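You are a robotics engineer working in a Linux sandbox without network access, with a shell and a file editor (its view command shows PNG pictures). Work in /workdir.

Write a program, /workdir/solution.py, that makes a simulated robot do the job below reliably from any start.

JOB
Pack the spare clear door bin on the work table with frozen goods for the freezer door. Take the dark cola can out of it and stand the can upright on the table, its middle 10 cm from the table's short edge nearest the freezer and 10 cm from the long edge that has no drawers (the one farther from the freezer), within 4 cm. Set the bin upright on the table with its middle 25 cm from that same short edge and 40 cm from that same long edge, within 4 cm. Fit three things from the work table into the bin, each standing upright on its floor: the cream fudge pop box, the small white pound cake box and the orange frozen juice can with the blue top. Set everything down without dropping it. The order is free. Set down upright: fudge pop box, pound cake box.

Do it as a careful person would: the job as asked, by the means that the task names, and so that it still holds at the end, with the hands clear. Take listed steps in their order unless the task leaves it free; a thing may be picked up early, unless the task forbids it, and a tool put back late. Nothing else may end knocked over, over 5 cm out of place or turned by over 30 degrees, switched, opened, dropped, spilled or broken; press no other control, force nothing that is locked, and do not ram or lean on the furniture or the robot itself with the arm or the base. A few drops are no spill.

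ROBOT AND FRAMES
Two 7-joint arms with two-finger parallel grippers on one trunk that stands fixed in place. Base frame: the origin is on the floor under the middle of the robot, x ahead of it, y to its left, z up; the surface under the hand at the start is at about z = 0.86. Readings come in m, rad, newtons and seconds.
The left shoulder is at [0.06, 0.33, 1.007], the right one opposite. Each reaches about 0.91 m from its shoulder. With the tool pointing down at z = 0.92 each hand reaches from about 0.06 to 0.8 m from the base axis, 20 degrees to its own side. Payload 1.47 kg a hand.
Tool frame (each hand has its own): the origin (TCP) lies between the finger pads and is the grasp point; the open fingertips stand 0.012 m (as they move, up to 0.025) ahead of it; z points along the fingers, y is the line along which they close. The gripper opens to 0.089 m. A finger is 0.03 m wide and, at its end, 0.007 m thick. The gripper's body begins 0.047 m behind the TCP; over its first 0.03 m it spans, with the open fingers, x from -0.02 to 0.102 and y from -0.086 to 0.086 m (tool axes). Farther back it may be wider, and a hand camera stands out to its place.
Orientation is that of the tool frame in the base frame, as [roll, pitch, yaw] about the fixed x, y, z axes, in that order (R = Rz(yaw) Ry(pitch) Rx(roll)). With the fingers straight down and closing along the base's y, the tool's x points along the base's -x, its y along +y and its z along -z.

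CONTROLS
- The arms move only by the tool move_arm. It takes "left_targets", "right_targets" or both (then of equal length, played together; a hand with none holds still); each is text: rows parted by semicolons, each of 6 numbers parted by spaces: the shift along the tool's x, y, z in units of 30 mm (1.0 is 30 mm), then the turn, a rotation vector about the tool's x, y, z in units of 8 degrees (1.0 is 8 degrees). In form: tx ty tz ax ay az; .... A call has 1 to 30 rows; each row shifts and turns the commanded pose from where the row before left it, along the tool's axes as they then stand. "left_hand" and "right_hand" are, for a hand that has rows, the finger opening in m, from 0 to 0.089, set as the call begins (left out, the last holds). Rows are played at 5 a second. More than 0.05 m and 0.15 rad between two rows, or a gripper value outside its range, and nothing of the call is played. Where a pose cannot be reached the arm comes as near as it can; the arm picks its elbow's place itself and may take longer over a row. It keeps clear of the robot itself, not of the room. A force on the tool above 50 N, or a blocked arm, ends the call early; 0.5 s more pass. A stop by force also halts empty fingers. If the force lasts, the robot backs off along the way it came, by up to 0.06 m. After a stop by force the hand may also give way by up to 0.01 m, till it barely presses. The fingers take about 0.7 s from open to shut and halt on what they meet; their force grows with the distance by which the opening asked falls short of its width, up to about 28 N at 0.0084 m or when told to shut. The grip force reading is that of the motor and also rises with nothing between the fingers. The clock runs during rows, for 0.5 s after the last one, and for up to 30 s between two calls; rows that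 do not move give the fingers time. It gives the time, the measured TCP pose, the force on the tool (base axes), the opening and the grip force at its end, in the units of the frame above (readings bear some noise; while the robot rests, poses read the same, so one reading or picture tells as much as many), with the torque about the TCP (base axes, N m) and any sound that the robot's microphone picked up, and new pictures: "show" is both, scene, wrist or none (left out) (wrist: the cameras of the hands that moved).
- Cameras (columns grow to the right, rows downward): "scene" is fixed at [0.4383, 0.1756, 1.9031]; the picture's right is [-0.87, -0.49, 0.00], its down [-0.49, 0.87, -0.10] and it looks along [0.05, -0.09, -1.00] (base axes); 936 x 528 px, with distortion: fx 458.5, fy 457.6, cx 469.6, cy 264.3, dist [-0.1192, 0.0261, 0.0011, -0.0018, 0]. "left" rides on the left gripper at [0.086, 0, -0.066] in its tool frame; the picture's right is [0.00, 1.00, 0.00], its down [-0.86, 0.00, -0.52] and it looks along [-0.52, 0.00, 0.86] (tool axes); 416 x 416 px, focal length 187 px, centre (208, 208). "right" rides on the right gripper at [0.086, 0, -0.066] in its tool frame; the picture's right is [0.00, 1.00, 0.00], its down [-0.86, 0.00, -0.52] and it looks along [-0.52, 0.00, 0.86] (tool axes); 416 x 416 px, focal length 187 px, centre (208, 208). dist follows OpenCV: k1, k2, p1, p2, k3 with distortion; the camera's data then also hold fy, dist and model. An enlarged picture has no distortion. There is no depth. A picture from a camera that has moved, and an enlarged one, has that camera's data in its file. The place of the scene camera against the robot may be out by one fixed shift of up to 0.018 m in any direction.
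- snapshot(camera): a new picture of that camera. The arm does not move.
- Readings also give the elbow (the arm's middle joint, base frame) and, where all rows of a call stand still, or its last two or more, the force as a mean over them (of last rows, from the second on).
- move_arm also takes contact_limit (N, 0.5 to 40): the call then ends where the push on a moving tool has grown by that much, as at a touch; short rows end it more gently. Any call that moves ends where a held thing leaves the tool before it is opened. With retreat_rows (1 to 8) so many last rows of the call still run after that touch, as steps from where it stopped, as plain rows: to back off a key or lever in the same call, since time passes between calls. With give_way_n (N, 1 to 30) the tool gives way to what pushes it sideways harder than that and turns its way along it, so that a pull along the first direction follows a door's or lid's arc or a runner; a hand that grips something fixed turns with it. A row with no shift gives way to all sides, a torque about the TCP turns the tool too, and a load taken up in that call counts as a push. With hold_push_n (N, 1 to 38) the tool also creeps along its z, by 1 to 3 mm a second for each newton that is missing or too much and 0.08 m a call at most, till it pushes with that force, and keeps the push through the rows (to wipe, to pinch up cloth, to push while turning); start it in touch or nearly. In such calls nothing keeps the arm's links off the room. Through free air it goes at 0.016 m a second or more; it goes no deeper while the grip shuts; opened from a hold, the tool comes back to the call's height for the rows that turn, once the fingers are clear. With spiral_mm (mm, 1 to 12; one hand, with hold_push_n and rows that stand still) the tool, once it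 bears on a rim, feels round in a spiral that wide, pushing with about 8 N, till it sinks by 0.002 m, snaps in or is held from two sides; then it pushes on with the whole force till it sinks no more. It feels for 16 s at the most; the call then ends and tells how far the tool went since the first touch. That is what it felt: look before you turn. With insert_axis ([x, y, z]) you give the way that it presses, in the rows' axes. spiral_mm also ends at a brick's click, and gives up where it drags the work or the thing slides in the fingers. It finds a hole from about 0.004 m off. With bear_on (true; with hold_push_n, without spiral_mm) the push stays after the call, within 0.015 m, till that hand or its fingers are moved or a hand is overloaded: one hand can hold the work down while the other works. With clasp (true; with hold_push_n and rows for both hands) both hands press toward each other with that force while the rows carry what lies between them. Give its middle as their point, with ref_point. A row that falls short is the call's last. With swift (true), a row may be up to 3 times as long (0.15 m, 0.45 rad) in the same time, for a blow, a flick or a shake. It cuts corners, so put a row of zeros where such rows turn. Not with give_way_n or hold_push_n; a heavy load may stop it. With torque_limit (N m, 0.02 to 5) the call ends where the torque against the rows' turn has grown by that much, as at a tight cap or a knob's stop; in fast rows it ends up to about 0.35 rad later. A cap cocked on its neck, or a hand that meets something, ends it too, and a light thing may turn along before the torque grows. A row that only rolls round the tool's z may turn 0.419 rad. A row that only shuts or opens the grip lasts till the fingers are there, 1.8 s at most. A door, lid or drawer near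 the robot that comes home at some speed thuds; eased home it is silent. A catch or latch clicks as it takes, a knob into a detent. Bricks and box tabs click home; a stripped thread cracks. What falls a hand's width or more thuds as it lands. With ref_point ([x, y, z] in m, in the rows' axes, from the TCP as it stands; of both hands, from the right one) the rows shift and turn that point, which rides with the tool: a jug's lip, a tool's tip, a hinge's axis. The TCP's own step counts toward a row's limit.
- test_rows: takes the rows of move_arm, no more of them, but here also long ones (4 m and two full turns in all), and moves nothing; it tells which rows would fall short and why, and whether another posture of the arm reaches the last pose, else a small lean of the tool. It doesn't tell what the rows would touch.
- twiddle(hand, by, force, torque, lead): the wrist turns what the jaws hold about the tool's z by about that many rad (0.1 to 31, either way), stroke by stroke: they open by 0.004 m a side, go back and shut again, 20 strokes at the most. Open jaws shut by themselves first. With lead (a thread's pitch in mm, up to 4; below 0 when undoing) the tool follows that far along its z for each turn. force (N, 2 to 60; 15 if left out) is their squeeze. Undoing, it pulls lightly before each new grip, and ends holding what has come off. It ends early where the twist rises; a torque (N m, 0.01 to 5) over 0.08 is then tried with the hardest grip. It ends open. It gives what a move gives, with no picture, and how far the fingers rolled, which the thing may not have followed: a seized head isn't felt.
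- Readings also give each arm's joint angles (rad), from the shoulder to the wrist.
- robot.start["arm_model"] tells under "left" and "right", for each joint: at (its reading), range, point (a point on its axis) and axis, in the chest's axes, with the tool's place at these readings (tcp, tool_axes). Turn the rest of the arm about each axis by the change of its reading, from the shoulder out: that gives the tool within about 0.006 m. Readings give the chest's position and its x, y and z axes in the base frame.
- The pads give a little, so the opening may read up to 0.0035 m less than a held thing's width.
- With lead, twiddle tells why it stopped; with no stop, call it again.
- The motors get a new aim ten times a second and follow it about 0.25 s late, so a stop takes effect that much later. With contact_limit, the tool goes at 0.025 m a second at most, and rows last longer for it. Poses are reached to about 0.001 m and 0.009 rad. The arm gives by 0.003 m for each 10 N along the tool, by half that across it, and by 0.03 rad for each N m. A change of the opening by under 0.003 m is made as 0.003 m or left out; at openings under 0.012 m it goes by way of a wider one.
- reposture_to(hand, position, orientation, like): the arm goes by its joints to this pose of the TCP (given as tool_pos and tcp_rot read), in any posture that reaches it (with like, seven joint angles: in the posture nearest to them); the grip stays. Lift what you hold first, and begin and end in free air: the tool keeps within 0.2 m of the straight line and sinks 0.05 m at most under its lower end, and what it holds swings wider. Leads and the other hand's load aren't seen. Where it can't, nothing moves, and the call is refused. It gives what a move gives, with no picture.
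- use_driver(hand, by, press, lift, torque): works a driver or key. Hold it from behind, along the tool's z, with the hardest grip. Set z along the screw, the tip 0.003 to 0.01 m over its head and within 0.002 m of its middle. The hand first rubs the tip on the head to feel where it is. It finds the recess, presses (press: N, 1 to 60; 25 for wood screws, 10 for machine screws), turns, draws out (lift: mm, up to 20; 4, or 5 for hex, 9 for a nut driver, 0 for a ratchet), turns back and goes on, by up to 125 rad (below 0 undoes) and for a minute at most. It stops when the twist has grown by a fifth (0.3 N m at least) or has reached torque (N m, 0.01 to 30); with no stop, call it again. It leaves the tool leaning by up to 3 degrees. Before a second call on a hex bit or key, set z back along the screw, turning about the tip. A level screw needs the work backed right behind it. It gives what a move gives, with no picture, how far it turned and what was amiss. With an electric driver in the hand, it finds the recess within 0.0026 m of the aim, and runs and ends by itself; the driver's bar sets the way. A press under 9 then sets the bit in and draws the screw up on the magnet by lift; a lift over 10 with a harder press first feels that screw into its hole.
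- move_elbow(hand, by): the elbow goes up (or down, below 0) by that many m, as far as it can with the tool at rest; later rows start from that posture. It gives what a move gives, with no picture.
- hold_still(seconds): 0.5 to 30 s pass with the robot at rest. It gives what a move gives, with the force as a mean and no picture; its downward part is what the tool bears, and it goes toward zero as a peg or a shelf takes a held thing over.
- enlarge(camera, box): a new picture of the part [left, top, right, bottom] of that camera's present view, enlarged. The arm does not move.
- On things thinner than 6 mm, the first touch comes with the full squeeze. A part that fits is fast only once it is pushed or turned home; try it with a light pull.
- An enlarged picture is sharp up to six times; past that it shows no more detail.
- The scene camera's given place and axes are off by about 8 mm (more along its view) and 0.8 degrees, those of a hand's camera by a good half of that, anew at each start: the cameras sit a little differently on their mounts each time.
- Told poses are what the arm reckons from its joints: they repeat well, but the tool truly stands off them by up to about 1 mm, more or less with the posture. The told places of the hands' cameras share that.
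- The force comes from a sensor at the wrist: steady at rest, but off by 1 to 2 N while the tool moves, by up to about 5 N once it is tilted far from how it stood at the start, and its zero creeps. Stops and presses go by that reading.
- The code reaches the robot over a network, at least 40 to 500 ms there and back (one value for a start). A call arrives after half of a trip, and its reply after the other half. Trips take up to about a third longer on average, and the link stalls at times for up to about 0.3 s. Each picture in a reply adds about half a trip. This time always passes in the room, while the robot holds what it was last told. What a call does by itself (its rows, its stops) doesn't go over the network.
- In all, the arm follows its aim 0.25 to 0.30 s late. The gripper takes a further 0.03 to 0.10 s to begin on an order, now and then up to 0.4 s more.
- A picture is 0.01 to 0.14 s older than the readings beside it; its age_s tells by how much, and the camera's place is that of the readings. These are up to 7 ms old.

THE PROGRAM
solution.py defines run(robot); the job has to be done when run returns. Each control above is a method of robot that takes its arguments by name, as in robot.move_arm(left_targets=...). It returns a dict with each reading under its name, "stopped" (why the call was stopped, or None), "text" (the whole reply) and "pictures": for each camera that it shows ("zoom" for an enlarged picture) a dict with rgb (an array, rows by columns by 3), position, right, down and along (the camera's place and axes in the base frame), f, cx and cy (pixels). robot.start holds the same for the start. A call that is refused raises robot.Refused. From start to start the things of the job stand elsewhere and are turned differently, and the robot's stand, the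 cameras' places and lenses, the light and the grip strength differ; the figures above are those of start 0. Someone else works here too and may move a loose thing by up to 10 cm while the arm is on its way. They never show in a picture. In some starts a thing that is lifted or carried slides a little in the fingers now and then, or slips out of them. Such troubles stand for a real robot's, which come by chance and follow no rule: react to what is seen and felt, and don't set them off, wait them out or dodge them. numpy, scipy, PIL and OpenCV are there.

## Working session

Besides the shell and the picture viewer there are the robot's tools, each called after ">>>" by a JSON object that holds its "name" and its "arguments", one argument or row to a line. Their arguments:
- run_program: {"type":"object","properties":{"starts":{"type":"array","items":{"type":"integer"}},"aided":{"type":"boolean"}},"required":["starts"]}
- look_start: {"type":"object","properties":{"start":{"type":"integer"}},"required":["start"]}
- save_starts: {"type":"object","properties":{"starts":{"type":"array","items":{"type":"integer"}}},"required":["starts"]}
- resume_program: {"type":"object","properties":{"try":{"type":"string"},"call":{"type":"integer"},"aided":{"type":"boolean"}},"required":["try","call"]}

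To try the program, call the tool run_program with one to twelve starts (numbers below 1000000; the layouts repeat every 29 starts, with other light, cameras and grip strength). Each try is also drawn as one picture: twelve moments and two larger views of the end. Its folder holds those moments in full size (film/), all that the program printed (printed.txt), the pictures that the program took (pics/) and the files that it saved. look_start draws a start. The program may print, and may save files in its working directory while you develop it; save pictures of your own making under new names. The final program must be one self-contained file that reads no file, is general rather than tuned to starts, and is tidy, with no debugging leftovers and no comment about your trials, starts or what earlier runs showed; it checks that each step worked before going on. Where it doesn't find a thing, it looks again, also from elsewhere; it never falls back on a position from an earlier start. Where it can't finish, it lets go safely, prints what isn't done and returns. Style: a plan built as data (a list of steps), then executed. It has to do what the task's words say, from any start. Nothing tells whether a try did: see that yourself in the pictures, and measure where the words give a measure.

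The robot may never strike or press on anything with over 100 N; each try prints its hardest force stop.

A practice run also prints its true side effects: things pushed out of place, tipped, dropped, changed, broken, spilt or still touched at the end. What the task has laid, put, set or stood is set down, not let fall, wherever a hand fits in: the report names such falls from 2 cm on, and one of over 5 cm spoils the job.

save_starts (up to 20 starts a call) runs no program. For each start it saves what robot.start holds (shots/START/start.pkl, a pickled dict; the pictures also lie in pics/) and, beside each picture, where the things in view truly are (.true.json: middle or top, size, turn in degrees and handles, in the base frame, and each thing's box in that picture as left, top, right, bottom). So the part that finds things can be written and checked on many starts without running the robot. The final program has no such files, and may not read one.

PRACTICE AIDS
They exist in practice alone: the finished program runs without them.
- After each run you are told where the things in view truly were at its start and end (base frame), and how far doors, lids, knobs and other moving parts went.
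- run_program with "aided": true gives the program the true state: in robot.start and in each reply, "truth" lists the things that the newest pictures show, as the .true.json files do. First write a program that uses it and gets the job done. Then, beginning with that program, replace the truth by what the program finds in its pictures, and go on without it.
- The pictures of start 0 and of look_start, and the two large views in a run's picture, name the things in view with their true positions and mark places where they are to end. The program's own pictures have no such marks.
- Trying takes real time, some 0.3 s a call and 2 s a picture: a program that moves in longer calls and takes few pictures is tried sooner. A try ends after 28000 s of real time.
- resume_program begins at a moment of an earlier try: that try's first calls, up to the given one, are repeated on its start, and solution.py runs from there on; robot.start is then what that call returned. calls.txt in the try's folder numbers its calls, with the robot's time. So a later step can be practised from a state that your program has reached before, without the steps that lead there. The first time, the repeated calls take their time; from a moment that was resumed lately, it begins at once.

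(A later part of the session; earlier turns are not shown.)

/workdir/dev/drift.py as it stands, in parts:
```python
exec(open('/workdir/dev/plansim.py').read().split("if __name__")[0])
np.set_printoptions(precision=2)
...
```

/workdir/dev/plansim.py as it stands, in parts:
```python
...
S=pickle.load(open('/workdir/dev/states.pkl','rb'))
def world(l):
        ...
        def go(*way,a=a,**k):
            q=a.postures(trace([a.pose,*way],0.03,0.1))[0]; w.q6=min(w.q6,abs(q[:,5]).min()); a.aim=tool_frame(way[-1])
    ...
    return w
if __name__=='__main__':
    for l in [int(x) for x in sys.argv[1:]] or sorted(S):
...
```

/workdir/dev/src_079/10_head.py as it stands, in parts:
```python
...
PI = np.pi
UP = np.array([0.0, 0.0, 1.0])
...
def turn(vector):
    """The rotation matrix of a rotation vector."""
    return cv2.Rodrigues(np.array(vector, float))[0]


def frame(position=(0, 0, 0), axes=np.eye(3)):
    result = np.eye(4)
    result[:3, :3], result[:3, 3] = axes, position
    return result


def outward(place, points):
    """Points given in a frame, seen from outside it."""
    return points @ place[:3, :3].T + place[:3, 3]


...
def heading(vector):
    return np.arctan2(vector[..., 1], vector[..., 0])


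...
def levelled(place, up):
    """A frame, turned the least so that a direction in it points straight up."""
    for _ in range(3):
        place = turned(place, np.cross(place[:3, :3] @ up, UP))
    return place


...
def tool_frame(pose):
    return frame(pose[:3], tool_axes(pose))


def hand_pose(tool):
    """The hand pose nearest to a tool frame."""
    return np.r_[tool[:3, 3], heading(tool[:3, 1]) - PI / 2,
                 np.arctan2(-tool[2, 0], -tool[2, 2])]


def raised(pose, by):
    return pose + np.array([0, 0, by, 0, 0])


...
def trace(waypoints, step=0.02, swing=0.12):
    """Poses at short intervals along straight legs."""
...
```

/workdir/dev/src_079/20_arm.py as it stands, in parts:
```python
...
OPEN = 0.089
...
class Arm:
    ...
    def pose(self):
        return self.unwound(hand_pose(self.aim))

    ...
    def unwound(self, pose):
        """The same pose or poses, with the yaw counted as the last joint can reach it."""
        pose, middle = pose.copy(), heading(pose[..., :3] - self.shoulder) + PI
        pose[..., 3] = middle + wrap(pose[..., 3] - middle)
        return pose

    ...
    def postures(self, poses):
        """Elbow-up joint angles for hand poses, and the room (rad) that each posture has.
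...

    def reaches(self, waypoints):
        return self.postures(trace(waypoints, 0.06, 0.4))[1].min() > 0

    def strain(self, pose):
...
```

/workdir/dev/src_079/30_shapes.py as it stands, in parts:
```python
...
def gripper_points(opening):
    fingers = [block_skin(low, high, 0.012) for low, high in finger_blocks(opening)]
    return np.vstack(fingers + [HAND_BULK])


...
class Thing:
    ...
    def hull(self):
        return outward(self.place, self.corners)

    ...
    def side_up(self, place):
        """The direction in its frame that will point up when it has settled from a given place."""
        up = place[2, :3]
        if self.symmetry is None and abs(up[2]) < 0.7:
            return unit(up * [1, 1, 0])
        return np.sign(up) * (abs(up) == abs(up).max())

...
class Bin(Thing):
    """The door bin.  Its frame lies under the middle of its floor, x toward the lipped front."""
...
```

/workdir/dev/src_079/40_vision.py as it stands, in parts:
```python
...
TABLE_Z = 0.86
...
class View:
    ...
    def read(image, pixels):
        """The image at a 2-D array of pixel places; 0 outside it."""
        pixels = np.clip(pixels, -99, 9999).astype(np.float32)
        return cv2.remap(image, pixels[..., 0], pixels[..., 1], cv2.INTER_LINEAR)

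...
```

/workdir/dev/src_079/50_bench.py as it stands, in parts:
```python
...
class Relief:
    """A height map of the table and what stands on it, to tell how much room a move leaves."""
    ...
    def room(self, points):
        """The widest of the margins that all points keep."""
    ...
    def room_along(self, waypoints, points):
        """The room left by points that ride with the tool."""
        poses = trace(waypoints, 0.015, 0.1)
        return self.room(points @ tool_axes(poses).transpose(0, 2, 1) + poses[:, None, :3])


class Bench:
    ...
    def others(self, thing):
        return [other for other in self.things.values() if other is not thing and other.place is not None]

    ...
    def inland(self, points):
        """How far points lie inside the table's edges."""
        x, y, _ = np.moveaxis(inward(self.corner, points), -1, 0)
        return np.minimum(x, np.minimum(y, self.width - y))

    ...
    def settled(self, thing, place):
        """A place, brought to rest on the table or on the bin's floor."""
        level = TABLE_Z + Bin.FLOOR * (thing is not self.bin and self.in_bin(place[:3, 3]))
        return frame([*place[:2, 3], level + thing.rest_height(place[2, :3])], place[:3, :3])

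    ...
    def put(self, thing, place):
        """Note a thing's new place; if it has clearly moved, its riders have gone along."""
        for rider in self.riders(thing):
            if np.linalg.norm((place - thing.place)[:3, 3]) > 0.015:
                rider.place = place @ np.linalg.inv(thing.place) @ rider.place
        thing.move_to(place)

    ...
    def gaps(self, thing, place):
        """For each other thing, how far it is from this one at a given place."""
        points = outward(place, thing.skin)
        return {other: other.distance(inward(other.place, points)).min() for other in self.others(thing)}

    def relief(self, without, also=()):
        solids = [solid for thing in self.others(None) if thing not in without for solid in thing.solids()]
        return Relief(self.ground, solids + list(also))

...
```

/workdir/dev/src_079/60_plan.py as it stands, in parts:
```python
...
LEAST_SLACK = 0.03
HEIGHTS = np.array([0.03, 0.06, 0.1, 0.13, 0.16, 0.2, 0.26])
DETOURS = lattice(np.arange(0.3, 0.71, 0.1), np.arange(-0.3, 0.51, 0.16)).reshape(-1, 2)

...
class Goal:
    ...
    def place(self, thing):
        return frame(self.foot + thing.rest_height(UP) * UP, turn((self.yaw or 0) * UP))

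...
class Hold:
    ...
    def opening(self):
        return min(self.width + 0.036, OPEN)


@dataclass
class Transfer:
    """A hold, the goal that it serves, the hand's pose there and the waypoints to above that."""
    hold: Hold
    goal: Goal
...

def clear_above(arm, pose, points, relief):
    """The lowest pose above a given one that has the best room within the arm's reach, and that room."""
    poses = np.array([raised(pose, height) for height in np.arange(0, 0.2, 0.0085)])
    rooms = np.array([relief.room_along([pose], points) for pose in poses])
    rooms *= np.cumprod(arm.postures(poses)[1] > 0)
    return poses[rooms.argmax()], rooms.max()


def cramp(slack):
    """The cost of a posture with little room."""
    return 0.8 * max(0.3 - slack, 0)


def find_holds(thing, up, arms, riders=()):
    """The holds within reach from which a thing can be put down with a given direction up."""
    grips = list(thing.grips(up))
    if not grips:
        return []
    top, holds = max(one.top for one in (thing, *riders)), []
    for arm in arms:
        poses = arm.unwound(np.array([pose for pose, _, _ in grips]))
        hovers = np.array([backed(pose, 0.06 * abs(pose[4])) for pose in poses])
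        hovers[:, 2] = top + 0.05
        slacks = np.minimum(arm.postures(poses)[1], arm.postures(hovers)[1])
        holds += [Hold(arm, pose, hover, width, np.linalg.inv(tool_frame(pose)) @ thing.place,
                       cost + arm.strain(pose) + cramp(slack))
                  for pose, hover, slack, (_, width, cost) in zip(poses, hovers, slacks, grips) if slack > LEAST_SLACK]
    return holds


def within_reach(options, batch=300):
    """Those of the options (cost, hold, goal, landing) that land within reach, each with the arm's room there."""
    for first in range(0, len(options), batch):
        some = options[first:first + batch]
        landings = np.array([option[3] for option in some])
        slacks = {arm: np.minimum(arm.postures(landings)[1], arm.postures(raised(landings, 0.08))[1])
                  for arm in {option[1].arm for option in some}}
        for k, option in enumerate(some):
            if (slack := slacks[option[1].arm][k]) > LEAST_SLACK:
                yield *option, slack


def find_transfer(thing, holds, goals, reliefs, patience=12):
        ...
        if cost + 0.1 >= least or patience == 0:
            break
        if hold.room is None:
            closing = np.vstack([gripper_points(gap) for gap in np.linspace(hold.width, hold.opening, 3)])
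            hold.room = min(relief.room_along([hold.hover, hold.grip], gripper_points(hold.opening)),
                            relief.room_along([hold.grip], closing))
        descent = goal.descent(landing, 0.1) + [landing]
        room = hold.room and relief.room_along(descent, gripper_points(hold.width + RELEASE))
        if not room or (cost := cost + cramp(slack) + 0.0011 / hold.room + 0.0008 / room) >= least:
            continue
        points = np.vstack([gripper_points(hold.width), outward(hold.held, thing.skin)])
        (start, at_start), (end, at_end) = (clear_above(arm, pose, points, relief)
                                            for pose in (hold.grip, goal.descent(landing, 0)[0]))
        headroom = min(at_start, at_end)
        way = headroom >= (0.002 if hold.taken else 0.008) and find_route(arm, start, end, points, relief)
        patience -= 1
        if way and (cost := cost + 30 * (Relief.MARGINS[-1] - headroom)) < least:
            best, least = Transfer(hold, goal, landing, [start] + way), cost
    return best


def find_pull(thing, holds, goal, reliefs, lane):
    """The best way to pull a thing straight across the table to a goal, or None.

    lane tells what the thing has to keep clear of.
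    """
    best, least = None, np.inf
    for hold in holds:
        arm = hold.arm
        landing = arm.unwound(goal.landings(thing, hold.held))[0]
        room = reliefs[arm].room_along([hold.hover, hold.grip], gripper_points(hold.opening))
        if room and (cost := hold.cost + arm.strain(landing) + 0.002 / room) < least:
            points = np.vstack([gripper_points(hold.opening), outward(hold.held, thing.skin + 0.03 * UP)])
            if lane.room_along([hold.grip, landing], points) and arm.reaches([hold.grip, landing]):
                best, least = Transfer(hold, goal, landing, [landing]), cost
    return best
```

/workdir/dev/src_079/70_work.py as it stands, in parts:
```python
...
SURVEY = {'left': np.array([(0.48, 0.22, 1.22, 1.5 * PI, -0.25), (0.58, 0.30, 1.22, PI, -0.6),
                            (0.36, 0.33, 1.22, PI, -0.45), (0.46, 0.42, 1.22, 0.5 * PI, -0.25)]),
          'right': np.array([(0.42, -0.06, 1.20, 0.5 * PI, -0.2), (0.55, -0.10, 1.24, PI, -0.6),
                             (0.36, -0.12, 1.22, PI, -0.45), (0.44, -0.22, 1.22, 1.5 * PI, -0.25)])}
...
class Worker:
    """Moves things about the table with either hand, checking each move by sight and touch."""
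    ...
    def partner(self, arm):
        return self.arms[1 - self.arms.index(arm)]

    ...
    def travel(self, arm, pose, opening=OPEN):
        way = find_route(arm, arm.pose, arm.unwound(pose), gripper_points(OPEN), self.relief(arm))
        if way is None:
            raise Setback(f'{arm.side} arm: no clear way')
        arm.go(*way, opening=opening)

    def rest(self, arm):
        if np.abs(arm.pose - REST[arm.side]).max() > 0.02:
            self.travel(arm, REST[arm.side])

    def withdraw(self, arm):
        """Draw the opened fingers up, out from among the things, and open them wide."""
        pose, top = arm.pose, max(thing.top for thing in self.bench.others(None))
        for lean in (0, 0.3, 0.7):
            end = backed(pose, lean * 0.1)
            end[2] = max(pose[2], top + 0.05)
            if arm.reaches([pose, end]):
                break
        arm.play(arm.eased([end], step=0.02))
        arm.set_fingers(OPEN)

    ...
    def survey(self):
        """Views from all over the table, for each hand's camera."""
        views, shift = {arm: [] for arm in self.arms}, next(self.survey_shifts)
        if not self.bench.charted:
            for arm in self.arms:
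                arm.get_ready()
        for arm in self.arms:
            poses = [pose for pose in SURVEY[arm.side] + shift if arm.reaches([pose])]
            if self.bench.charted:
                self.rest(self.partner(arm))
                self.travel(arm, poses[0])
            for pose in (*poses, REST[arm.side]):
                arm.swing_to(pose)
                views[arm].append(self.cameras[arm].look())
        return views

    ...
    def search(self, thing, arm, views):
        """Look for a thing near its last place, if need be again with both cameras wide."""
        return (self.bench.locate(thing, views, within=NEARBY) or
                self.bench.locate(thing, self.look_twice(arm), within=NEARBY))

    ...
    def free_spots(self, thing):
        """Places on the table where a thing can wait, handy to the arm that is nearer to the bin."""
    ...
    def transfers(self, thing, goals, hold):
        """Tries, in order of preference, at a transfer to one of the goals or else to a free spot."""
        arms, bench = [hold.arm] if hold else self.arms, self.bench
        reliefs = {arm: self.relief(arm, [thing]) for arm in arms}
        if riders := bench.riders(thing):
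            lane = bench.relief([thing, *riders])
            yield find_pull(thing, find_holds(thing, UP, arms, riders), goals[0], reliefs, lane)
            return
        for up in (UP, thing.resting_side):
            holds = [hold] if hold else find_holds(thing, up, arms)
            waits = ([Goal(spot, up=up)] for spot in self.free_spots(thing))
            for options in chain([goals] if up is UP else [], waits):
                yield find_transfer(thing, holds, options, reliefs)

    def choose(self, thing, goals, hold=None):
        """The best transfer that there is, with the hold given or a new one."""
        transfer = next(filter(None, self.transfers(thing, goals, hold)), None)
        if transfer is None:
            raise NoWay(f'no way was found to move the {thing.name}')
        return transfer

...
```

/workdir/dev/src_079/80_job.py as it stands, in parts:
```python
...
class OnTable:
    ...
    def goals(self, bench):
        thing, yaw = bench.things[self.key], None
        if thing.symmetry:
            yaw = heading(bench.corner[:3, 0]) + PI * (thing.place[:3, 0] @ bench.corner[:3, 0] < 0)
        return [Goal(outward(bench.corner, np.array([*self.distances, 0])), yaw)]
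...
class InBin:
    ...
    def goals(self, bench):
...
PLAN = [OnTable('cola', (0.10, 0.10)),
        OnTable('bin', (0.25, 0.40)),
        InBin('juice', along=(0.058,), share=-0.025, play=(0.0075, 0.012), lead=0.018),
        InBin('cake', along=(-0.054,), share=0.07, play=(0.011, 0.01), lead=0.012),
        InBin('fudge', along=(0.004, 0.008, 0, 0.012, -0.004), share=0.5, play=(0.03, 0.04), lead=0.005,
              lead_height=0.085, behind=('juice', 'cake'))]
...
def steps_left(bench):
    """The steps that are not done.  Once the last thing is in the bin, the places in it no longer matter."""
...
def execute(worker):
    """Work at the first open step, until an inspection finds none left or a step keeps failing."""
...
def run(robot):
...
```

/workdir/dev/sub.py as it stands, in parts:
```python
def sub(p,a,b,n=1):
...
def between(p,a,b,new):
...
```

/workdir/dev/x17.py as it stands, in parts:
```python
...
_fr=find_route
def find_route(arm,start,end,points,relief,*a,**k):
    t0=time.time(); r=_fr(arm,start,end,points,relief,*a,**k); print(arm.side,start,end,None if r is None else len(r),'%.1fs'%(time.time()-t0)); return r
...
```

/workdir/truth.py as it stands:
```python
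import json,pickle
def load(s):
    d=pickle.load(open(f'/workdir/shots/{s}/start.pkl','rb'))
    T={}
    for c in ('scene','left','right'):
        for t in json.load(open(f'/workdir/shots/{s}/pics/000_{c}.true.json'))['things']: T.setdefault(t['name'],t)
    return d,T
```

```bash
cd /workdir && cat > dev/mc.py <<'EOF'
import os
os.environ['OMP_NUM_THREADS']=os.environ['OPENBLAS_NUM_THREADS']='1'
src=open('/workdir/dev/plansim.py').read().split("if __name__")[0]
exec(src)
cv2.setNumThreads(1)
import io,contextlib
def jog(th,rng,s,a=0.01):
    th.place=frame(np.r_[rng.normal(0,s,2),0])@th.place
    th.place[:3,:3]=turn(rng.normal(0,a)*UP)@th.place[:3,:3]
def trial(l,seed,shove):
    rng=np.random.default_rng(seed*100+l); w=world(l); b=w.bench; note=''
    for th in b.things.values(): jog(th,rng,0.0015)
    b.corner=frame(np.r_[rng.normal(0,0.0015,2),0])@b.corner
    if shove:
        for _ in range(200):
            key=rng.choice(list(b.things)); th=b.things[key]; a=rng.uniform(0,2*PI); d=rng.uniform(0.04,0.1)
            if key=='cola': continue
            p=frame([d*np.cos(a),d*np.sin(a),0])@th.place; p[:3,:3]=turn(rng.normal(0,0.25)*UP)@p[:3,:3]
            riders=b.riders(th); pts=outward(p,th.skin)
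            if min(g for o,g in b.gaps(th,p).items() if o not in riders)>0.015 and b.inland(pts).min()>0.01 and Relief(b.ground,[]).room(pts+0.03*UP)>=0.014:
                b.put(th,p); note='%s->%s'%(key,np.round(p[:2,3],2).tolist()); break
    def bring(thing,goals):
        t=w.choose(thing,goals()); h=t.hold; a=h.arm
        w.rest(w.partner(a)); w.travel(a,h.hover,h.opening)
        for o in b.others(None): jog(o,rng,0.0008,0.003)
        grip=a.unwound(hand_pose(thing.place@np.linalg.inv(h.held))); h=replace(h,grip=grip,hover=h.hover+grip-h.grip,room=1.0)
        a.go(h.hover); a.go(h.grip); h.held,h.taken=np.linalg.inv(a.aim)@thing.place,True
        try:
            if b.riders(thing):
                a.go(t.landing); b.put(thing,b.settled(thing,tool_frame(t.landing)@h.held)); w.log.append('PULL'); return
            for k in range(2):
                g=goals(); h.grip=a.pose
                try: t=w.choose(thing,g,h)
                except NoWay: w.log.append('NOWAY%d:%s'%(k,thing.name)); raise
                a.go(*t.way)
                if k==0: h.held=h.held@frame(rng.normal(0,0.0015,3),turn(rng.normal(0,0.01,3))); h.inertia=0.5
            a.go(t.landing); place=tool_frame(t.landing)@h.held
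            thing.place=b.settled(thing,levelled(place,thing.side_up(place)))
            w.log.append('%s%s%s'%(a.side[0].upper(),thing.name.split()[-2][:4],'' if any(t.goal is x for x in g) else '*')+('(%.1f,%.1f)'%(grip[4],t.landing[4]) if max(abs(grip[4]),abs(t.landing[4]))>0.1 else ''))
        finally: w.withdraw(a)
    w.bring=bring; w.q3=w.splits=0; w.ey=9
    t0=time.time(); out=io.StringIO()
    with contextlib.redirect_stdout(out): execute(w)
    print(l,seed,note,' '.join(w.log),'LEFT' if steps_left(b) else '',out.getvalue().replace('\n','; ')[:230],'%.0fs'%(time.time()-t0),flush=True)
if __name__=='__main__':
    shove=int(sys.argv[1])
    for seed in eval(sys.argv[2]):
        for l in [int(x) for x in sys.argv[3:]] or sorted(S): trial(l,seed,shove)
EOF
(timeout 550 python dev/mc.py 0 'range(8)' 8 > /tmp/a.txt 2>&1 &); timeout 550 python dev/mc.py 1 'range(1)' > /tmp/b.txt 2>&1; cat /tmp/a.txt /tmp/b.txt
```

```text
8 0  Lcola(-0.2,-0.2) Ldoor Ljuic Lcake*(-0.8,-0.8) Lcake Rpop   352s
0 0 bin->[0.54, 0.09] Rcola Ldoor Ljuic Lcake Rpop   6s
1 0 cake->[0.41, 0.38] Lcola Ldoor Ljuic Lcake Rpop(-0.2,-0.2)   4s
2 0 cake->[0.71, 0.25] Rcola(-0.2,-0.2) Ldoor Ljuic Lcake Rpop(-0.2,-0.2)   4s
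3 0 juice->[0.44, 0.29] Rcola(-0.2,-0.2) Ldoor Ljuic Lcake Rpop   11s
4 0 cake->[0.67, 0.29] Rcola Ldoor Ljuic Lcake* Lcake*(0.5,-1.1) Lcake Rpop   5s
5 0 bin->[0.72, 0.09] Lcola(-0.2,-0.2) Ldoor Ljuic(-0.2,-0.2) Lcake*(-0.9,-1.0) Lcake Rpop(-0.2,-0.2)   8s
6 0 juice->[0.55, 0.34] Rcola Ldoor Ljuic* Ljuic*(0.5,-1.1) Ljuic Lcake Rpop   6s
7 0 cake->[0.6, 0.37] Rcola(-0.2,-0.2) Ldoor Ljuic Lcake Rpop   10s
8 0 juice->[0.3, 0.23] Lcola(-0.2,-0.2) Ldoor Ljuic Lcake*(-0.8,-0.8) Lcake Rpop   420s
9 0 bin->[0.68, 0.01] Lcola(-0.2,-0.2) Ldoor Ljuic Lcake(-0.5,-0.5) Rpop   36s
10 0 fudge->[0.32, -0.1] Rpop* Rcola(-0.2,-0.2) Ldoor Ljuic Lcake Rpop   4s
11 0 juice->[0.39, 0.5] Lcola Ldoor Ljuic Lcake Lpop   3s
12 0 cake->[0.77, 0.4] Rcola Ldoor Ljuic Lcake(-0.3,-0.3) Lpop(-0.2,-0.2)   7s
13 0 cake->[0.43, 0.38] Rcola Ldoor Ljuic Lcake Rpop   3s
14 0 fudge->[0.55, -0.22] Rcola Ldoor Ljuic Lcake(-0.2,-0.2) Rpop   7s
16 0 juice->[0.47, 0.36] Lcola Ldoor Ljuic Lcake Rpop(-0.3,-0.3)   4s
17 0 bin->[0.49, 0.09] Rcola Ldoor Ljuic Lcake Rpop   4s
18 0 bin->[0.56, 0.04] Rcola Ldoor Ljuic Lcake Rpop   3s
```

```bash
cd /workdir && cat /tmp/a.txt; pkill -f mc.py; cat dev/sub.py; grep -n "reaches\|LEAST_SLACK\|HEIGHTS\|find_holds\|clear_above" src/*.py
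cat > /tmp/e1.py <<'EOF'
exec(open('/workdir/dev/sub.py').read())
sub('20_arm','''    def reaches(self, waypoints):
        return self.postures(trace(waypoints, 0.06, 0.4))[1].min() > 0
''','''    def slack_along(self, waypoints):
        """The least room that the postures have once the hand has left the first waypoint."""
        return self.postures(trace(waypoints, 0.06, 0.4)[1:])[1].min()
''')
sub('60_plan','''HEIGHTS = np.array([0.03, 0.06, 0.1, 0.13, 0.16, 0.2, 0.26])
''','''LEVELS = TABLE_Z + np.r_[np.arange(0.1, 0.3, 0.025), 0.33, 0.37, 0.42]
''')
sub('60_plan','''        return min(self.width + 0.036, OPEN)
''','''        return min(self.width + 0.036, OPEN)

    @property
    def least_slack(self):
        """A plan keeps some reach in reserve, on which the arm may draw once it has the thing."""
        return -0.05 if self.taken else LEAST_SLACK
''')
between('60_plan','def find_route(','def cramp(','''def find_route(arm, start, end, points, relief, least_slack=0):
    """The shortest waypoints from one hand pose to another that keep points of the tool clear, or None."""
    def length(way):
        return np.linalg.norm(np.diff(way, axis=0)[:, :3] * [1, 1, 1.3], axis=1).sum() + 0.02 * len(way)

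    ways = [[start, end]]
    for z in LEVELS[LEVELS > min(start[2], end[2])]:
        corners = [raised(pose, max(z - pose[2], 0)) for pose in (start, end)]
        corners += [np.r_[place, z, (start[3:] + end[3:]) / 2] for place in DETOURS]
        slacks = arm.postures(np.array(corners))[1]
        up, over, *vias = ([corner] if slack > least_slack else [] for corner, slack in zip(corners, slacks))
        middles = [up, over, up + over] + [middle for via in vias if via for middle in (via, up + via + over)]
        ways += [[start, *middle, end] for middle in middles if middle]
    ways.sort(key=length)
    at_ends = max(0.002, min(relief.room_along([pose], points) for pose in (start, end)))
    for wanted in sorted({at_ends, min(at_ends, 0.008)}, reverse=True):
        for way in ways:
            if (all(relief.room_along(way, some) >= wanted for some in (points[::7], points)) and
                    arm.slack_along(way) > least_slack):
                return way[1:]
    return None


def clear_above(hold, pose, points, relief):
    """The lowest pose above a given one that has the best room within the arm's reach, and that room."""
    poses = np.array([raised(pose, height) for height in np.arange(0, 0.2, 0.0085)])
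    rooms = np.array([relief.room_along([pose], points) for pose in poses])
    rooms *= np.cumprod(hold.arm.postures(poses)[1] > hold.least_slack)
    return poses[rooms.argmax()], rooms.max()


''')
sub('60_plan','''def find_holds(thing, up, arms, riders=()):
    """The holds within reach from which a thing can be put down with a given direction up."""''',
'''def find_holds(thing, up, arms, riders=(), lift=0):
    """The holds within reach in which a thing can be raised by lift, and put down with a given direction up."""''')
sub('60_plan','''        slacks = np.minimum(arm.postures(poses)[1], arm.postures(hovers)[1])
''','''        slacks = np.min([arm.postures(some)[1] for some in (poses, hovers, raised(poses, lift))], axis=0)
''')
sub('60_plan','''[k]) > LEAST_SLACK:''','''[k]) > option[1].least_slack:''')
sub('60_plan','''        if not room or (cost := cost + cramp(slack) + 0.0011 / hold.room + 0.0008 / room) >= least:''',
'''        if not room or (cost := cost + 0.0011 / hold.room + 0.0008 / room) + cramp(slack) >= least:''')
sub('60_plan','clear_above(arm, pose, points, relief)\n  ','clear_above(hold, pose, points, relief)\n  ')
between('60_plan','''        headroom = min(at_start, at_end)''','''    return best


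def find_pull''','''        patience -= 1
        if (min(at_start, at_end) >= (0.002 if hold.taken else 0.008) and
                (way := find_route(arm, start, end, points, relief, hold.least_slack))):
            way = [start] + way
            cost += 30 * (Relief.MARGINS[-1] - relief.room_along(way, points)) + cramp(min(slack, arm.slack_along(way)))
            if cost < least:
                best, least = Transfer(hold, goal, landing, way), cost
''')
sub('60_plan','arm.reaches([hold.grip, landing])','arm.slack_along([hold.grip, landing]) > 0')
sub('70_work','arm.reaches([pose, end])','arm.slack_along([pose, end]) > 0')
sub('70_work','''            poses = [pose for pose in SURVEY[arm.side] + shift if arm.reaches([pose])]
''','''            poses = SURVEY[arm.side] + shift
            poses = poses[arm.postures(poses)[1] > 0]
''')
sub('70_work','''        for up in (UP, thing.resting_side):
            holds = [hold] if hold else find_holds(thing, up, arms)
''','''        lift = Bin.BACK_HEIGHT + 0.015 if thing in bench.riders(bench.bin) else 0
        for up in (UP, thing.resting_side):
            holds = [hold] if hold else find_holds(thing, up, arms, lift=lift)
''')
EOF
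python /tmp/e1.py; grep -n "def raised" -A4 src/10_head.py
```

```text
8 0  Lcola(-0.2,-0.2) Ldoor Ljuic Lcake*(-0.8,-0.8) Lcake Rpop   352s
def sub(p,a,b,n=1):
    p='/workdir/src/'+p+'.py' if '/' not in p else p
    s=open(p).read(); assert s.count(a)>=1,(p,a); s=s.replace(a,b) if n==0 else s.replace(a,b,n); open(p,'w').write(s)
def between(p,a,b,new):
    p='/workdir/src/'+p+'.py' if '/' not in p else p
    s=open(p).read(); i=s.index(a); j=s.index(b,i) if b else len(s); open(p,'w').write(s[:i]+new+s[j:])
src/20_arm.py:106:    def reaches(self, waypoints):
src/60_plan.py:5:LEAST_SLACK = 0.03
src/60_plan.py:6:HEIGHTS = np.array([0.03, 0.06, 0.1, 0.13, 0.16, 0.2, 0.26])
src/60_plan.py:81:    for z in min(start[2], end[2]) + HEIGHTS:
src/60_plan.py:91:            if all(relief.room_along(way, some) >= wanted for some in (points[::7], points)) and arm.reaches(way):
src/60_plan.py:96:def clear_above(arm, pose, points, relief):
src/60_plan.py:109:def find_holds(thing, up, arms, riders=()):
src/60_plan.py:122:                  for pose, hover, slack, (_, width, cost) in zip(poses, hovers, slacks, grips) if slack > LEAST_SLACK]
src/60_plan.py:134:            if (slack := slacks[option[1].arm][k]) > LEAST_SLACK:
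src/60_plan.py:162:        (start, at_start), (end, at_end) = (clear_above(arm, pose, points, relief)
src/60_plan.py:184:            if lane.room_along([hold.grip, landing], points) and arm.reaches([hold.grip, landing]):
src/70_work.py:59:            if arm.reaches([pose, end]):
src/70_work.py:73:            poses = [pose for pose in SURVEY[arm.side] + shift if arm.reaches([pose])]
src/70_work.py:158:            yield find_pull(thing, find_holds(thing, UP, arms, riders), goals[0], reliefs, lane)
src/70_work.py:161:            holds = [hold] if hold else find_holds(thing, up, arms)
109:def raised(pose, by):
110-    return pose + np.array([0, 0, by, 0, 0])
111-
112-
113-def backed(pose, by):
```

```bash
cd /workdir && cat > /tmp/p.py <<'EOF'
import cProfile,pstats,sys
sys.argv=['x']
exec(open('/workdir/dev/mc.py').read().split("\nif __name__")[0])
cProfile.run('trial(8,0,0)','/tmp/prof')
pstats.Stats('/tmp/prof').sort_stats('cumtime').print_stats(18)
EOF
timeout 560 python /tmp/p.py | cut -c1-150
```

```text
8 0  Lcola(-0.2,-0.2) Ldoor Ljuic Lcake*(-0.8,-0.8) Lcake Rpop   13s
Sun Dec 27 12:34:06 2026    /tmp/prof

         8005392 function calls (8005374 primitive calls) in 13.409 seconds

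   Ordered by: cumulative time
   List reduced from 389 to 18 due to restriction <18>

   ncalls  tottime  percall  cumtime  percall filename:lineno(function)
        1    0.000    0.000   13.410   13.410 {built-in method builtins.exec}
        1    0.000    0.000   13.410   13.410 <string>:1(<module>)
        1    0.000    0.000   13.410   13.410 <string>:10(trial)
        1    0.000    0.000   13.393   13.393 <string>:1805(execute)
        6    0.000    0.000   13.381    2.230 <string>:1779(carry_out)
        6    0.001    0.000   13.373    2.229 <string>:22(bring)
       18    0.009    0.000   11.952    0.664 <string>:1579(choose)
       20    0.000    0.000   11.943    0.597 {built-in method builtins.next}
       40    0.009    0.000   11.943    0.299 <string>:1564(transfers)
     1543    1.747    0.001    9.774    0.006 <string>:185(solve)
      981    0.049    0.000    9.584    0.010 <string>:207(postures)
       22    0.045    0.002    9.024    0.410 <string>:1361(find_transfer)
       61    0.063    0.001    7.674    0.126 <string>:1296(find_route)
    18792    2.899    0.000    3.565    0.000 <string>:173(chain)
        6    0.012    0.002    2.076    0.346 <string>:1332(find_holds)
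      201    0.000    0.000    1.102    0.005 <string>:1385(<genexpr>)
      134    0.006    0.000    1.101    0.008 <string>:1319(clear_above)
```

```bash
cd /workdir && (timeout 570 python dev/mc.py 1 'range(1,5)' > /tmp/a.txt 2>&1 &); timeout 570 python dev/mc.py 1 'range(5,9)' > /tmp/b.txt 2>&1; sleep 3; wc -l /tmp/a.txt /tmp/b.txt; cat /tmp/a.txt /tmp/b.txt | grep -E "LEFT|Setback|NOWAY|Error|PULL"; cat /tmp/a.txt /tmp/b.txt | grep -E "\*" | grep -v "^4 \|^6 " | head -60
```

```text
  63 /tmp/a.txt
  64 /tmp/b.txt
 127 total
8 1 fudge->[0.52, -0.06] Lcola(-0.4,-0.3) LEFT Setback: no way was found to move the fudge pop box; Setback: no way was found to move the fudge pop box; Setback: no way was found to move the fudge pop box; Setback: no way was found to move the fudge pop box; Setback: no way wa 15s
9 6 cake->[0.89, 0.37] Rcola(-0.2,-0.2) Ldoor Ljuic LEFT Setback: no way was found to move the pound cake box; Setback: no way was found to move the pound cake box; Setback: no way was found to move the pound cake box; Setback: no way was found to move the pound cake box; Setback: no wa 9s
5 1 juice->[0.67, 0.48] Lcola Ldoor Ljuic Lcake*(-0.9,-0.9) Lcake Rpop(-0.2,-0.2)   9s
3 2 juice->[0.45, 0.26] Lcola Ljuic* Ldoor Ljuic Lcake Lpop   8s
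5 2 juice->[0.66, 0.48] Lcola Ldoor Ljuic Lcake*(-0.9,-1.0) Lcake Rpop(-0.2,-0.2)   10s
8 2 juice->[0.41, 0.31] Lcola(-0.4,-0.3) Ldoor Ljuic Lcake*(-0.8,-0.8) Lcake Rpop   11s
10 2 fudge->[0.37, -0.0] Lcola Rpop* Ldoor Ljuic Lcake Rpop   11s
5 3 bin->[0.7, 0.21] Lcola(-0.2,-0.2) Ldoor Ljuic(-0.2,-0.2) Lcake*(-0.9,-0.9) Lcake Rpop*(-0.2,-0.2) Rpop(-0.3,-0.3)   13s
1 5 cake->[0.44, 0.27] Lcola Lcake* Ldoor Ljuic Lcake Rpop(-0.2,-0.2)   7s
5 5 bin->[0.59, 0.21] Lcola Ldoor Ljuic Lcake*(-0.9,-1.0) Lcake Rpop(-0.2,-0.2)   10s
8 5 bin->[0.66, 0.19] Lcola Ldoor Ljuic Lcake*(-0.8,-0.8) Lcake Rpop   12s
5 6 fudge->[0.63, -0.09] Lcola Ldoor Ljuic(-0.2,-0.2) Lcake*(-0.9,-1.0) Lcake Rpop(-0.2,-0.2)   10s
8 6 bin->[0.61, 0.17] Lcola Ldoor Ljuic Lcake*(-0.8,-0.8) Lcake Rpop   13s
5 7 fudge->[0.58, -0.13] Lcola Ldoor Ljuic(-0.2,-0.2) Lcake*(-0.9,-1.0) Lcake Lpop(-0.2,-0.2)   8s
```

```bash
cd /workdir && cat > /tmp/p.py <<'EOF'
import sys
A=[int(x) for x in sys.argv[1:3]]; sys.argv=['x']
exec(open('/workdir/dev/mc.py').read().split("\nif __name__")[0])
np.set_printoptions(precision=3)
_ch=Worker.choose
def ch(self,thing,goals,hold=None):
    try: return _ch(self,thing,goals,hold)
    except NoWay:
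        b=self.bench
        im=cv2.applyColorMap((np.clip((b.ground-TABLE_Z)/0.2,0,1)*255).astype(np.uint8),cv2.COLORMAP_JET)
        for th in b.things.values():
            c=((th.hull[:,:2]-Relief.CORNER)/Relief.PITCH)[:,::-1].astype(np.int32)
            cv2.polylines(im,[cv2.convexHull(c)],True,(255,255,255),1)
        for s in self.reserved:
            c=((s[:,:2]-Relief.CORNER)/Relief.PITCH)[:,::-1].astype(np.int32); cv2.polylines(im,[cv2.convexHull(c)],True,(0,255,0),1)
        sp=self.free_spots(thing)
        for s in sp: cv2.circle(im,tuple(((s[:2]-Relief.CORNER)/Relief.PITCH)[::-1].astype(int).tolist()),3,(0,255,255),-1)
        cv2.imwrite('/workdir/pics/relief.png',im[::-1,::-1])
        holds=find_holds(thing,UP,self.arms); print(thing.name,thing.place,len(holds),len(sp),file=sys.stderr)
        for h in sorted(holds,key=lambda h:h.cost)[:14]:
            rel=self.relief(h.arm,[thing]); pts=np.vstack([gripper_points(h.width), outward(h.held, thing.skin)])
            print(h.arm.side,h.grip,'%.2f'%h.cost,rel.room_along([h.hover,h.grip],gripper_points(h.opening)),clear_above(h,h.grip,pts,rel),file=sys.stderr)
        os._exit(0)
Worker.choose=ch
trial(A[0],A[1],1)
EOF
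cp /tmp/p.py dev/mcwhy.py; python dev/mcwhy.py 9 6; cp pics/relief.png pics/r1.png; python dev/mcwhy.py 8 1; python -c "
import cv2,numpy as np
cv2.imwrite('/workdir/pics/r2.png',np.hstack([cv2.imread('/workdir/pics/r1.png'),cv2.imread('/workdir/pics/relief.png')]))"
```

```text
pound cake box [[ 0.652 -0.758  0.     0.893]
 [ 0.758  0.652  0.     0.368]
 [ 0.     0.     1.     0.922]
 [ 0.     0.     0.     1.   ]] 0 15
fudge pop box [[-0.79  -0.613  0.     0.522]
 [ 0.613 -0.79   0.    -0.059]
 [ 0.     0.     1.     0.922]
 [ 0.     0.     0.     1.   ]] 67 2
right [ 0.522 -0.059  0.957  2.482  0.   ] 1.51 0.022 (array([ 0.522, -0.059,  0.982,  2.482,  0.   ]), np.float64(0.022))
right [ 0.522 -0.059  0.949  2.482  0.   ] 1.54 0.022 (array([ 0.522, -0.059,  0.974,  2.482,  0.   ]), np.float64(0.022))
left [ 0.522 -0.059  0.957  2.482  0.   ] 1.55 0.022 (array([ 0.522, -0.059,  0.982,  2.482,  0.   ]), np.float64(0.022))
right [ 0.522 -0.059  0.957  5.623  0.   ] 1.56 0.022 (array([ 0.522, -0.059,  0.982,  5.623,  0.   ]), np.float64(0.022))
left [ 0.522 -0.059  0.949  2.482  0.   ] 1.58 0.022 (array([ 0.522, -0.059,  0.974,  2.482,  0.   ]), np.float64(0.022))
right [ 0.522 -0.059  0.949  5.623  0.   ] 1.59 0.022 (array([ 0.522, -0.059,  0.974,  5.623,  0.   ]), np.float64(0.022))
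right [ 0.522 -0.059  0.957  2.482  0.2  ] 1.65 0.022 (array([ 0.522, -0.059,  0.982,  2.482,  0.2  ]), np.float64(0.022))
right [ 0.522 -0.059  0.957  2.482 -0.2  ] 1.65 0.022 (array([ 0.522, -0.059,  0.982,  2.482, -0.2  ]), np.float64(0.022))
left [ 0.522 -0.059  0.957  2.482 -0.2  ] 1.69 0.022 (array([ 0.522, -0.059,  0.982,  2.482, -0.2  ]), np.float64(0.022))
right [ 0.522 -0.059  0.957  5.623  0.2  ] 1.70 0.022 (array([ 0.522, -0.059,  0.982,  5.623,  0.2  ]), np.float64(0.022))
right [ 0.522 -0.059  0.957  5.623 -0.2  ] 1.70 0.022 (array([ 0.522, -0.059,  0.982,  5.623, -0.2  ]), np.float64(0.022))
right [ 0.522 -0.059  0.966  2.482  0.   ] 1.72 0.022 (array([ 0.522, -0.059,  0.991,  2.482,  0.   ]), np.float64(0.022))
left [ 0.522 -0.059  0.966  2.482  0.   ] 1.76 0.022 (array([ 0.522, -0.059,  0.991,  2.482,  0.   ]), np.float64(0.022))
right [ 0.522 -0.059  0.966  5.623  0.   ] 1.77 0.022 (array([ 0.522, -0.059,  0.991,  5.623,  0.   ]), np.float64(0.022))
```

View /workdir/pics/r2.png

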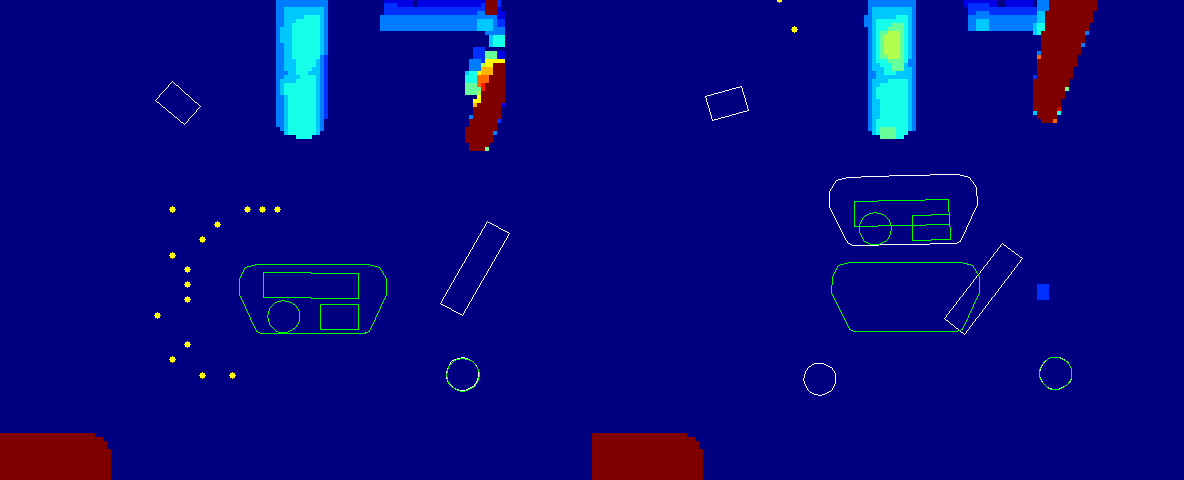

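```bash
cd /workdir && python - <<'EOF'
import glob,re,numpy as np
rows=[]
for f in sorted(glob.glob('runs/*/log.txt')):
    L=open(f).read().split('\n')
    for i,l in enumerate(L):
        m=re.search(r'^ *(\d+) +([\d.]+) +TRUTH (.*) (\[.*?\]) (\S+) -> (\[.*?\]) (\S+) tilt (\S+)',l)
        if not m: continue
        a,b=np.array(eval(m[4])),np.array(eval(m[6]))
        d=np.linalg.norm((a-b)[:2])
        # shove: before the thing was gripped
        key={'drink can':'cola can'}.get(m[3],m[3])
        held=any(' plan '+key in x for x in L[:i])
        if d>0.012 and not held and abs(a[2]-b[2])<0.003:
            last=[x for x in L[:i] if ' PLAN ' in x]
            rows.append((f.split('/')[1],m[1],m[3],a[:2].tolist(),b[:2].tolist(),round(d,3),m[5],m[7],last[-1].split('PLAN ')[1][:14] if last else None))
seen=set()
for r in rows:
    k=(r[0].split('start')[1],r[2])
    if k in seen: continue
    seen.add(k); print(*r)
EOF
```

```text
020_start6 49 door bin [0.562, 0.033] [0.496, 0.028] 0.066 90.0 81.0 door bin left 
022_start1 48 door bin [0.643, 0.1] [0.591, 0.068] 0.061 90.0 90.0 door bin left 
024_start10 51 door bin [0.562, 0.135] [0.525, 0.071] 0.074 90.0 91.0 door bin left 
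043_start27 54 door bin [0.603, 0.1] [0.646, 0.055] 0.062 90.0 90.0 door bin left 
045_start31 76 frozen juice can [0.41, 0.462] [0.387, 0.403] 0.063 88.0 86.0 frozen juice c
045_start35 53 door bin [0.562, 0.033] [0.609, 0.047] 0.049 90.0 87.0 door bin left 
046_start46 59 door bin [0.562, 0.071] [0.612, 0.048] 0.055 90.0 92.0 door bin left 
047_start53 80 frozen juice can [0.498, 0.349] [0.571, 0.313] 0.081 -179.0 -178.0 frozen juice c
047_start54 83 frozen juice can [0.316, 0.433] [0.339, 0.342] 0.094 173.0 171.0 frozen juice c
054_start53 56 door bin [0.612, 0.042] [0.64, -0.001] 0.051 90.0 90.0 door bin left 
057_start149395 79 frozen juice can [0.511, 0.329] [0.526, 0.425] 0.097 4.0 7.0 frozen juice c
060_start149 80 frozen juice can [0.547, 0.431] [0.619, 0.448] 0.074 98.0 100.0 frozen juice c
072_start120 80 frozen juice can [0.547, 0.431] [0.488, 0.414] 0.061 98.0 106.0 frozen juice c
072_start149 56 door bin [0.563, 0.034] [0.649, 0.072] 0.094 90.0 94.0 door bin left 
073_start62 56 door bin [0.563, 0.034] [0.482, -0.024] 0.1 90.0 91.0 door bin left 
```

```bash
cd /workdir && python - <<'EOF'
import sys; sys.argv=['x']
exec(open('/workdir/dev/plansim.py').read().split("\nif __name__")[0])
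for l in sorted(S):
    s=S[l]; c=s['corner'][:2,3]
    print('%2d'%l,np.round(c,2).tolist(),' '.join('%s(%.2f,%5.2f,%4.0f%s)'%(k[:3],*p[:2,3],np.degrees(heading(p[:3,0] if p[2,2]>.9 else p[:3,2])),'' if p[2,2]>.9 else 'L') for k,p in s['places'].items() if k!='cola'))
EOF
sed -n 184,250p src/30_shapes.py
```

```text
 0 [0.2, -0.3] bin(0.56, 0.03,  -0) jui(0.42, 0.47,   1) fud(0.53,-0.24,  10) cak(0.61, 0.32, 134)
 1 [0.2, -0.3] bin(0.64, 0.10,  -0) jui(0.54, 0.43,  -1) fud(0.70,-0.17, 160) cak(0.42, 0.33,  47)
 2 [0.25, -0.3] bin(0.61, 0.06,  -0) jui(0.41, 0.46,   2) fud(0.50,-0.27,   1) cak(0.75, 0.22,  73)
 3 [0.2, -0.3] bin(0.59, 0.10,  -0) jui(0.46, 0.34,   1) fud(0.51,-0.13,  -0) cak(0.52, 0.47,  97)
 4 [0.2, -0.3] bin(0.56, 0.03,  -0) jui(0.55, 0.43,   1) fud(0.61,-0.19,  27) cak(0.70, 0.38,  16L)
 5 [0.25, -0.25] bin(0.65, 0.15,   0) jui(0.71, 0.44,  -2) fud(0.62,-0.14, 138) cak(0.86, 0.45,  51)
 6 [0.2, -0.3] bin(0.56, 0.03,  -0) jui(0.63, 0.30, -71L) fud(0.53,-0.24, 170) cak(0.68, 0.34,  19)
 7 [0.2, -0.3] bin(0.56, 0.13,  -0) jui(0.43, 0.35,  -1) fud(0.55,-0.19,  66) cak(0.67, 0.44, 150)
 8 [0.25, -0.3] bin(0.67, 0.10,  -0) jui(0.34, 0.27,  -0) fud(0.55,-0.14, 149) cak(0.89, 0.45, 104)
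 9 [0.25, -0.3] bin(0.61, 0.05,  -0) jui(0.55, 0.46,   0) fud(0.56,-0.22, 151) cak(0.82, 0.42,  63)
10 [0.2, -0.3] bin(0.56, 0.14,   0) jui(0.45, 0.35,  -2) fud(0.28,-0.05,  90) cak(0.64, 0.46,  41)
11 [0.2, -0.25] bin(0.60, 0.15,   0) jui(0.45, 0.49,  -3) fud(0.53,-0.06,  -2) cak(0.66, 0.42, 159)
12 [0.2, -0.25] bin(0.56, 0.08,  -0) jui(0.31, 0.19,   0) fud(0.54,-0.14, 177) cak(0.68, 0.43, 160)
13 [0.2, -0.3] bin(0.56, 0.05,   0) jui(0.54, 0.39,   1) fud(0.46,-0.18, 172) cak(0.41, 0.45,  22)
14 [0.2, -0.3] bin(0.56, 0.07,  -0) jui(0.39, 0.37,  -2) fud(0.49,-0.21, 148) cak(0.75, 0.36, 119)
16 [0.2, -0.3] bin(0.66, 0.10,   0) jui(0.51, 0.33,   4) fud(0.76,-0.16,  55) cak(0.71, 0.42,  24)
17 [0.2, -0.3] bin(0.56, 0.07,  -0) jui(0.38, 0.34,  -2) fud(0.68,-0.21, 121) cak(0.60, 0.38, 116)
18 [0.2, -0.3] bin(0.62, 0.10,   0) jui(0.37, 0.41,  -0) fud(0.53,-0.20, 143) cak(0.70, 0.42, 155)
19 [0.2, -0.3] bin(0.56, 0.15,   0) jui(0.24, 0.34,  -0) fud(0.59,-0.15, 177) cak(0.49, 0.45,  12)
20 [0.2, -0.25] bin(0.56, 0.20,   0) jui(0.35, 0.40,  -1) fud(0.49,-0.11, 101) cak(0.47, 0.51,  85)
21 [0.2, -0.2] bin(0.64, 0.20,   0) jui(0.30, 0.40,   2) fud(0.60,-0.09, 167) cak(0.78, 0.57, 143)
22 [0.2, -0.3] bin(0.56, 0.14,   0) jui(0.28, 0.23,   0) fud(0.53,-0.22, 150) cak(0.41, 0.44, 164)
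23 [0.2, -0.3] bin(0.56, 0.16,  -0) jui(0.34, 0.43,   3) fud(0.47,-0.18,  29) cak(0.36, 0.33,  67)
24 [0.25, -0.3] bin(0.61, 0.04,   0) jui(0.50, 0.35,  -1) fud(0.68,-0.24, 166) cak(0.45, 0.44,  84)
25 [0.25, -0.3] bin(0.67, 0.10,   0) jui(0.31, 0.43,   2) fud(0.62,-0.22, 148) cak(0.77, 0.38,  67)
26 [0.25, -0.3] bin(0.71, 0.10,  -0) jui(0.48, 0.32,   1) fud(0.60,-0.13,   3) cak(0.59, 0.32,  85)
27 [0.2, -0.3] bin(0.60, 0.10,   0) jui(0.25, 0.41,  -1) fud(0.58,-0.16, 120) cak(0.72, 0.41,  57)
28 [0.25, -0.3] bin(0.61, 0.14,   0) jui(0.36, 0.47,  -1) fud(0.60,-0.19,   1) cak(0.81, 0.33,  60)
class Carton(Thing):
    symmetry = PI

    def __init__(self, name, size, give, sure_force):
        """give: the share of its width by which a gentle grip squeezes it."""
        super().__init__(name, size)
        self.give, self.sure_force = give, sure_force
        self.corners = block(-self.half, self.half)
        loops = ([0, 1, 3, 2], [4, 5, 7, 6], [0, 1, 5, 4], [2, 3, 7, 6], [0, 2, 6, 4], [1, 3, 7, 5])
        self.faces = [(loop, unit(self.corners[loop].mean(0))) for loop in loops]
        self.skin = block_skin(-self.half, self.half, 0.018)

    def twins(self):
        return [STANDING] + [turn(PI * axis) for axis in np.eye(3)]

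    def bites(self, width, firmness):
        return np.arange(width * (1 - self.give * firmness), width + 0.004, FINGER_STEP)[::-1]

    def pinched(self, tool, opening):
        size = np.array(self.size)
        size[np.abs(tool[:3, 1] @ self.place[:3, :3]).argmax()] = opening + 0.0005
        return Carton(self.name, size, self.give, self.sure_force)

    def pinches(self):
        """The yaws at which the fingers can close on two faces, each with the width met and a cost.

        A soft thing is safer between the faces that are farther apart.
        """
        for axis, width in zip(self.place[:3, :2].T, self.size):
            if abs(axis[2]) < 0.3 and width < OPEN - 0.01:
                yield from ((heading(axis) + side * PI / 2, width, 0.5 * self.give / width) for side in (1, -1))

    def looks(self):
        """For each way of resting: the axes, the span of yaws that differ, and the patches."""
        for axes in (STANDING, ON_SIDE, ON_FACE):
            x, y, z = np.abs(axes) @ self.half
            yield axes, PI, [Patch('pale', 2 * z, oblong(x, y), 0.5),
                             Patch('pale', 2 * z, border(x, y), -0.5)]


class Can(Thing):
    def __init__(self, name, profile, standing, lying):
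        """profile: (radius, height) from the foot up; standing and lying: its patches."""
        radii, heights = np.array(profile).T
        super().__init__(name, (2 * radii.max(), 2 * radii.max(), heights[-1]))
        self.standing, self.lying = standing, lying
        self.corners = np.vstack([ring(r, z - self.half[2]) for r, z in profile])
        index = np.arange(len(self.corners)).reshape(len(profile), -1)
        self.faces = [(index[0], -UP), (index[-1], UP)]
        self.skin = np.vstack([ring(self.half[0], z * self.half[2]) for z in np.linspace(-1, 1, 6)])

    def pinches(self):
        yaws = ALL_YAWS if self.upright else heading(self.place[:3, 2]) + np.array([0, PI])
        return [(yaw, self.size[0], 0.0) for yaw in yaws]

    def grips(self, up):
        """Those in which the pads reach its widest part."""
        return (grip for grip in super().grips(up) if np.hypot(*inward(self.place, grip[0][:3])[:2]) < 0.025)

    def looks(self):
        yield STANDING, 0.05, self.standing
        yield ON_SIDE, 2 * PI, self.lying

    def distance(self, points):
        flat = np.stack([np.linalg.norm(points[..., :2], axis=-1), points[..., 2]], -1)
        return box_distance(flat, self.half[1:])
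```

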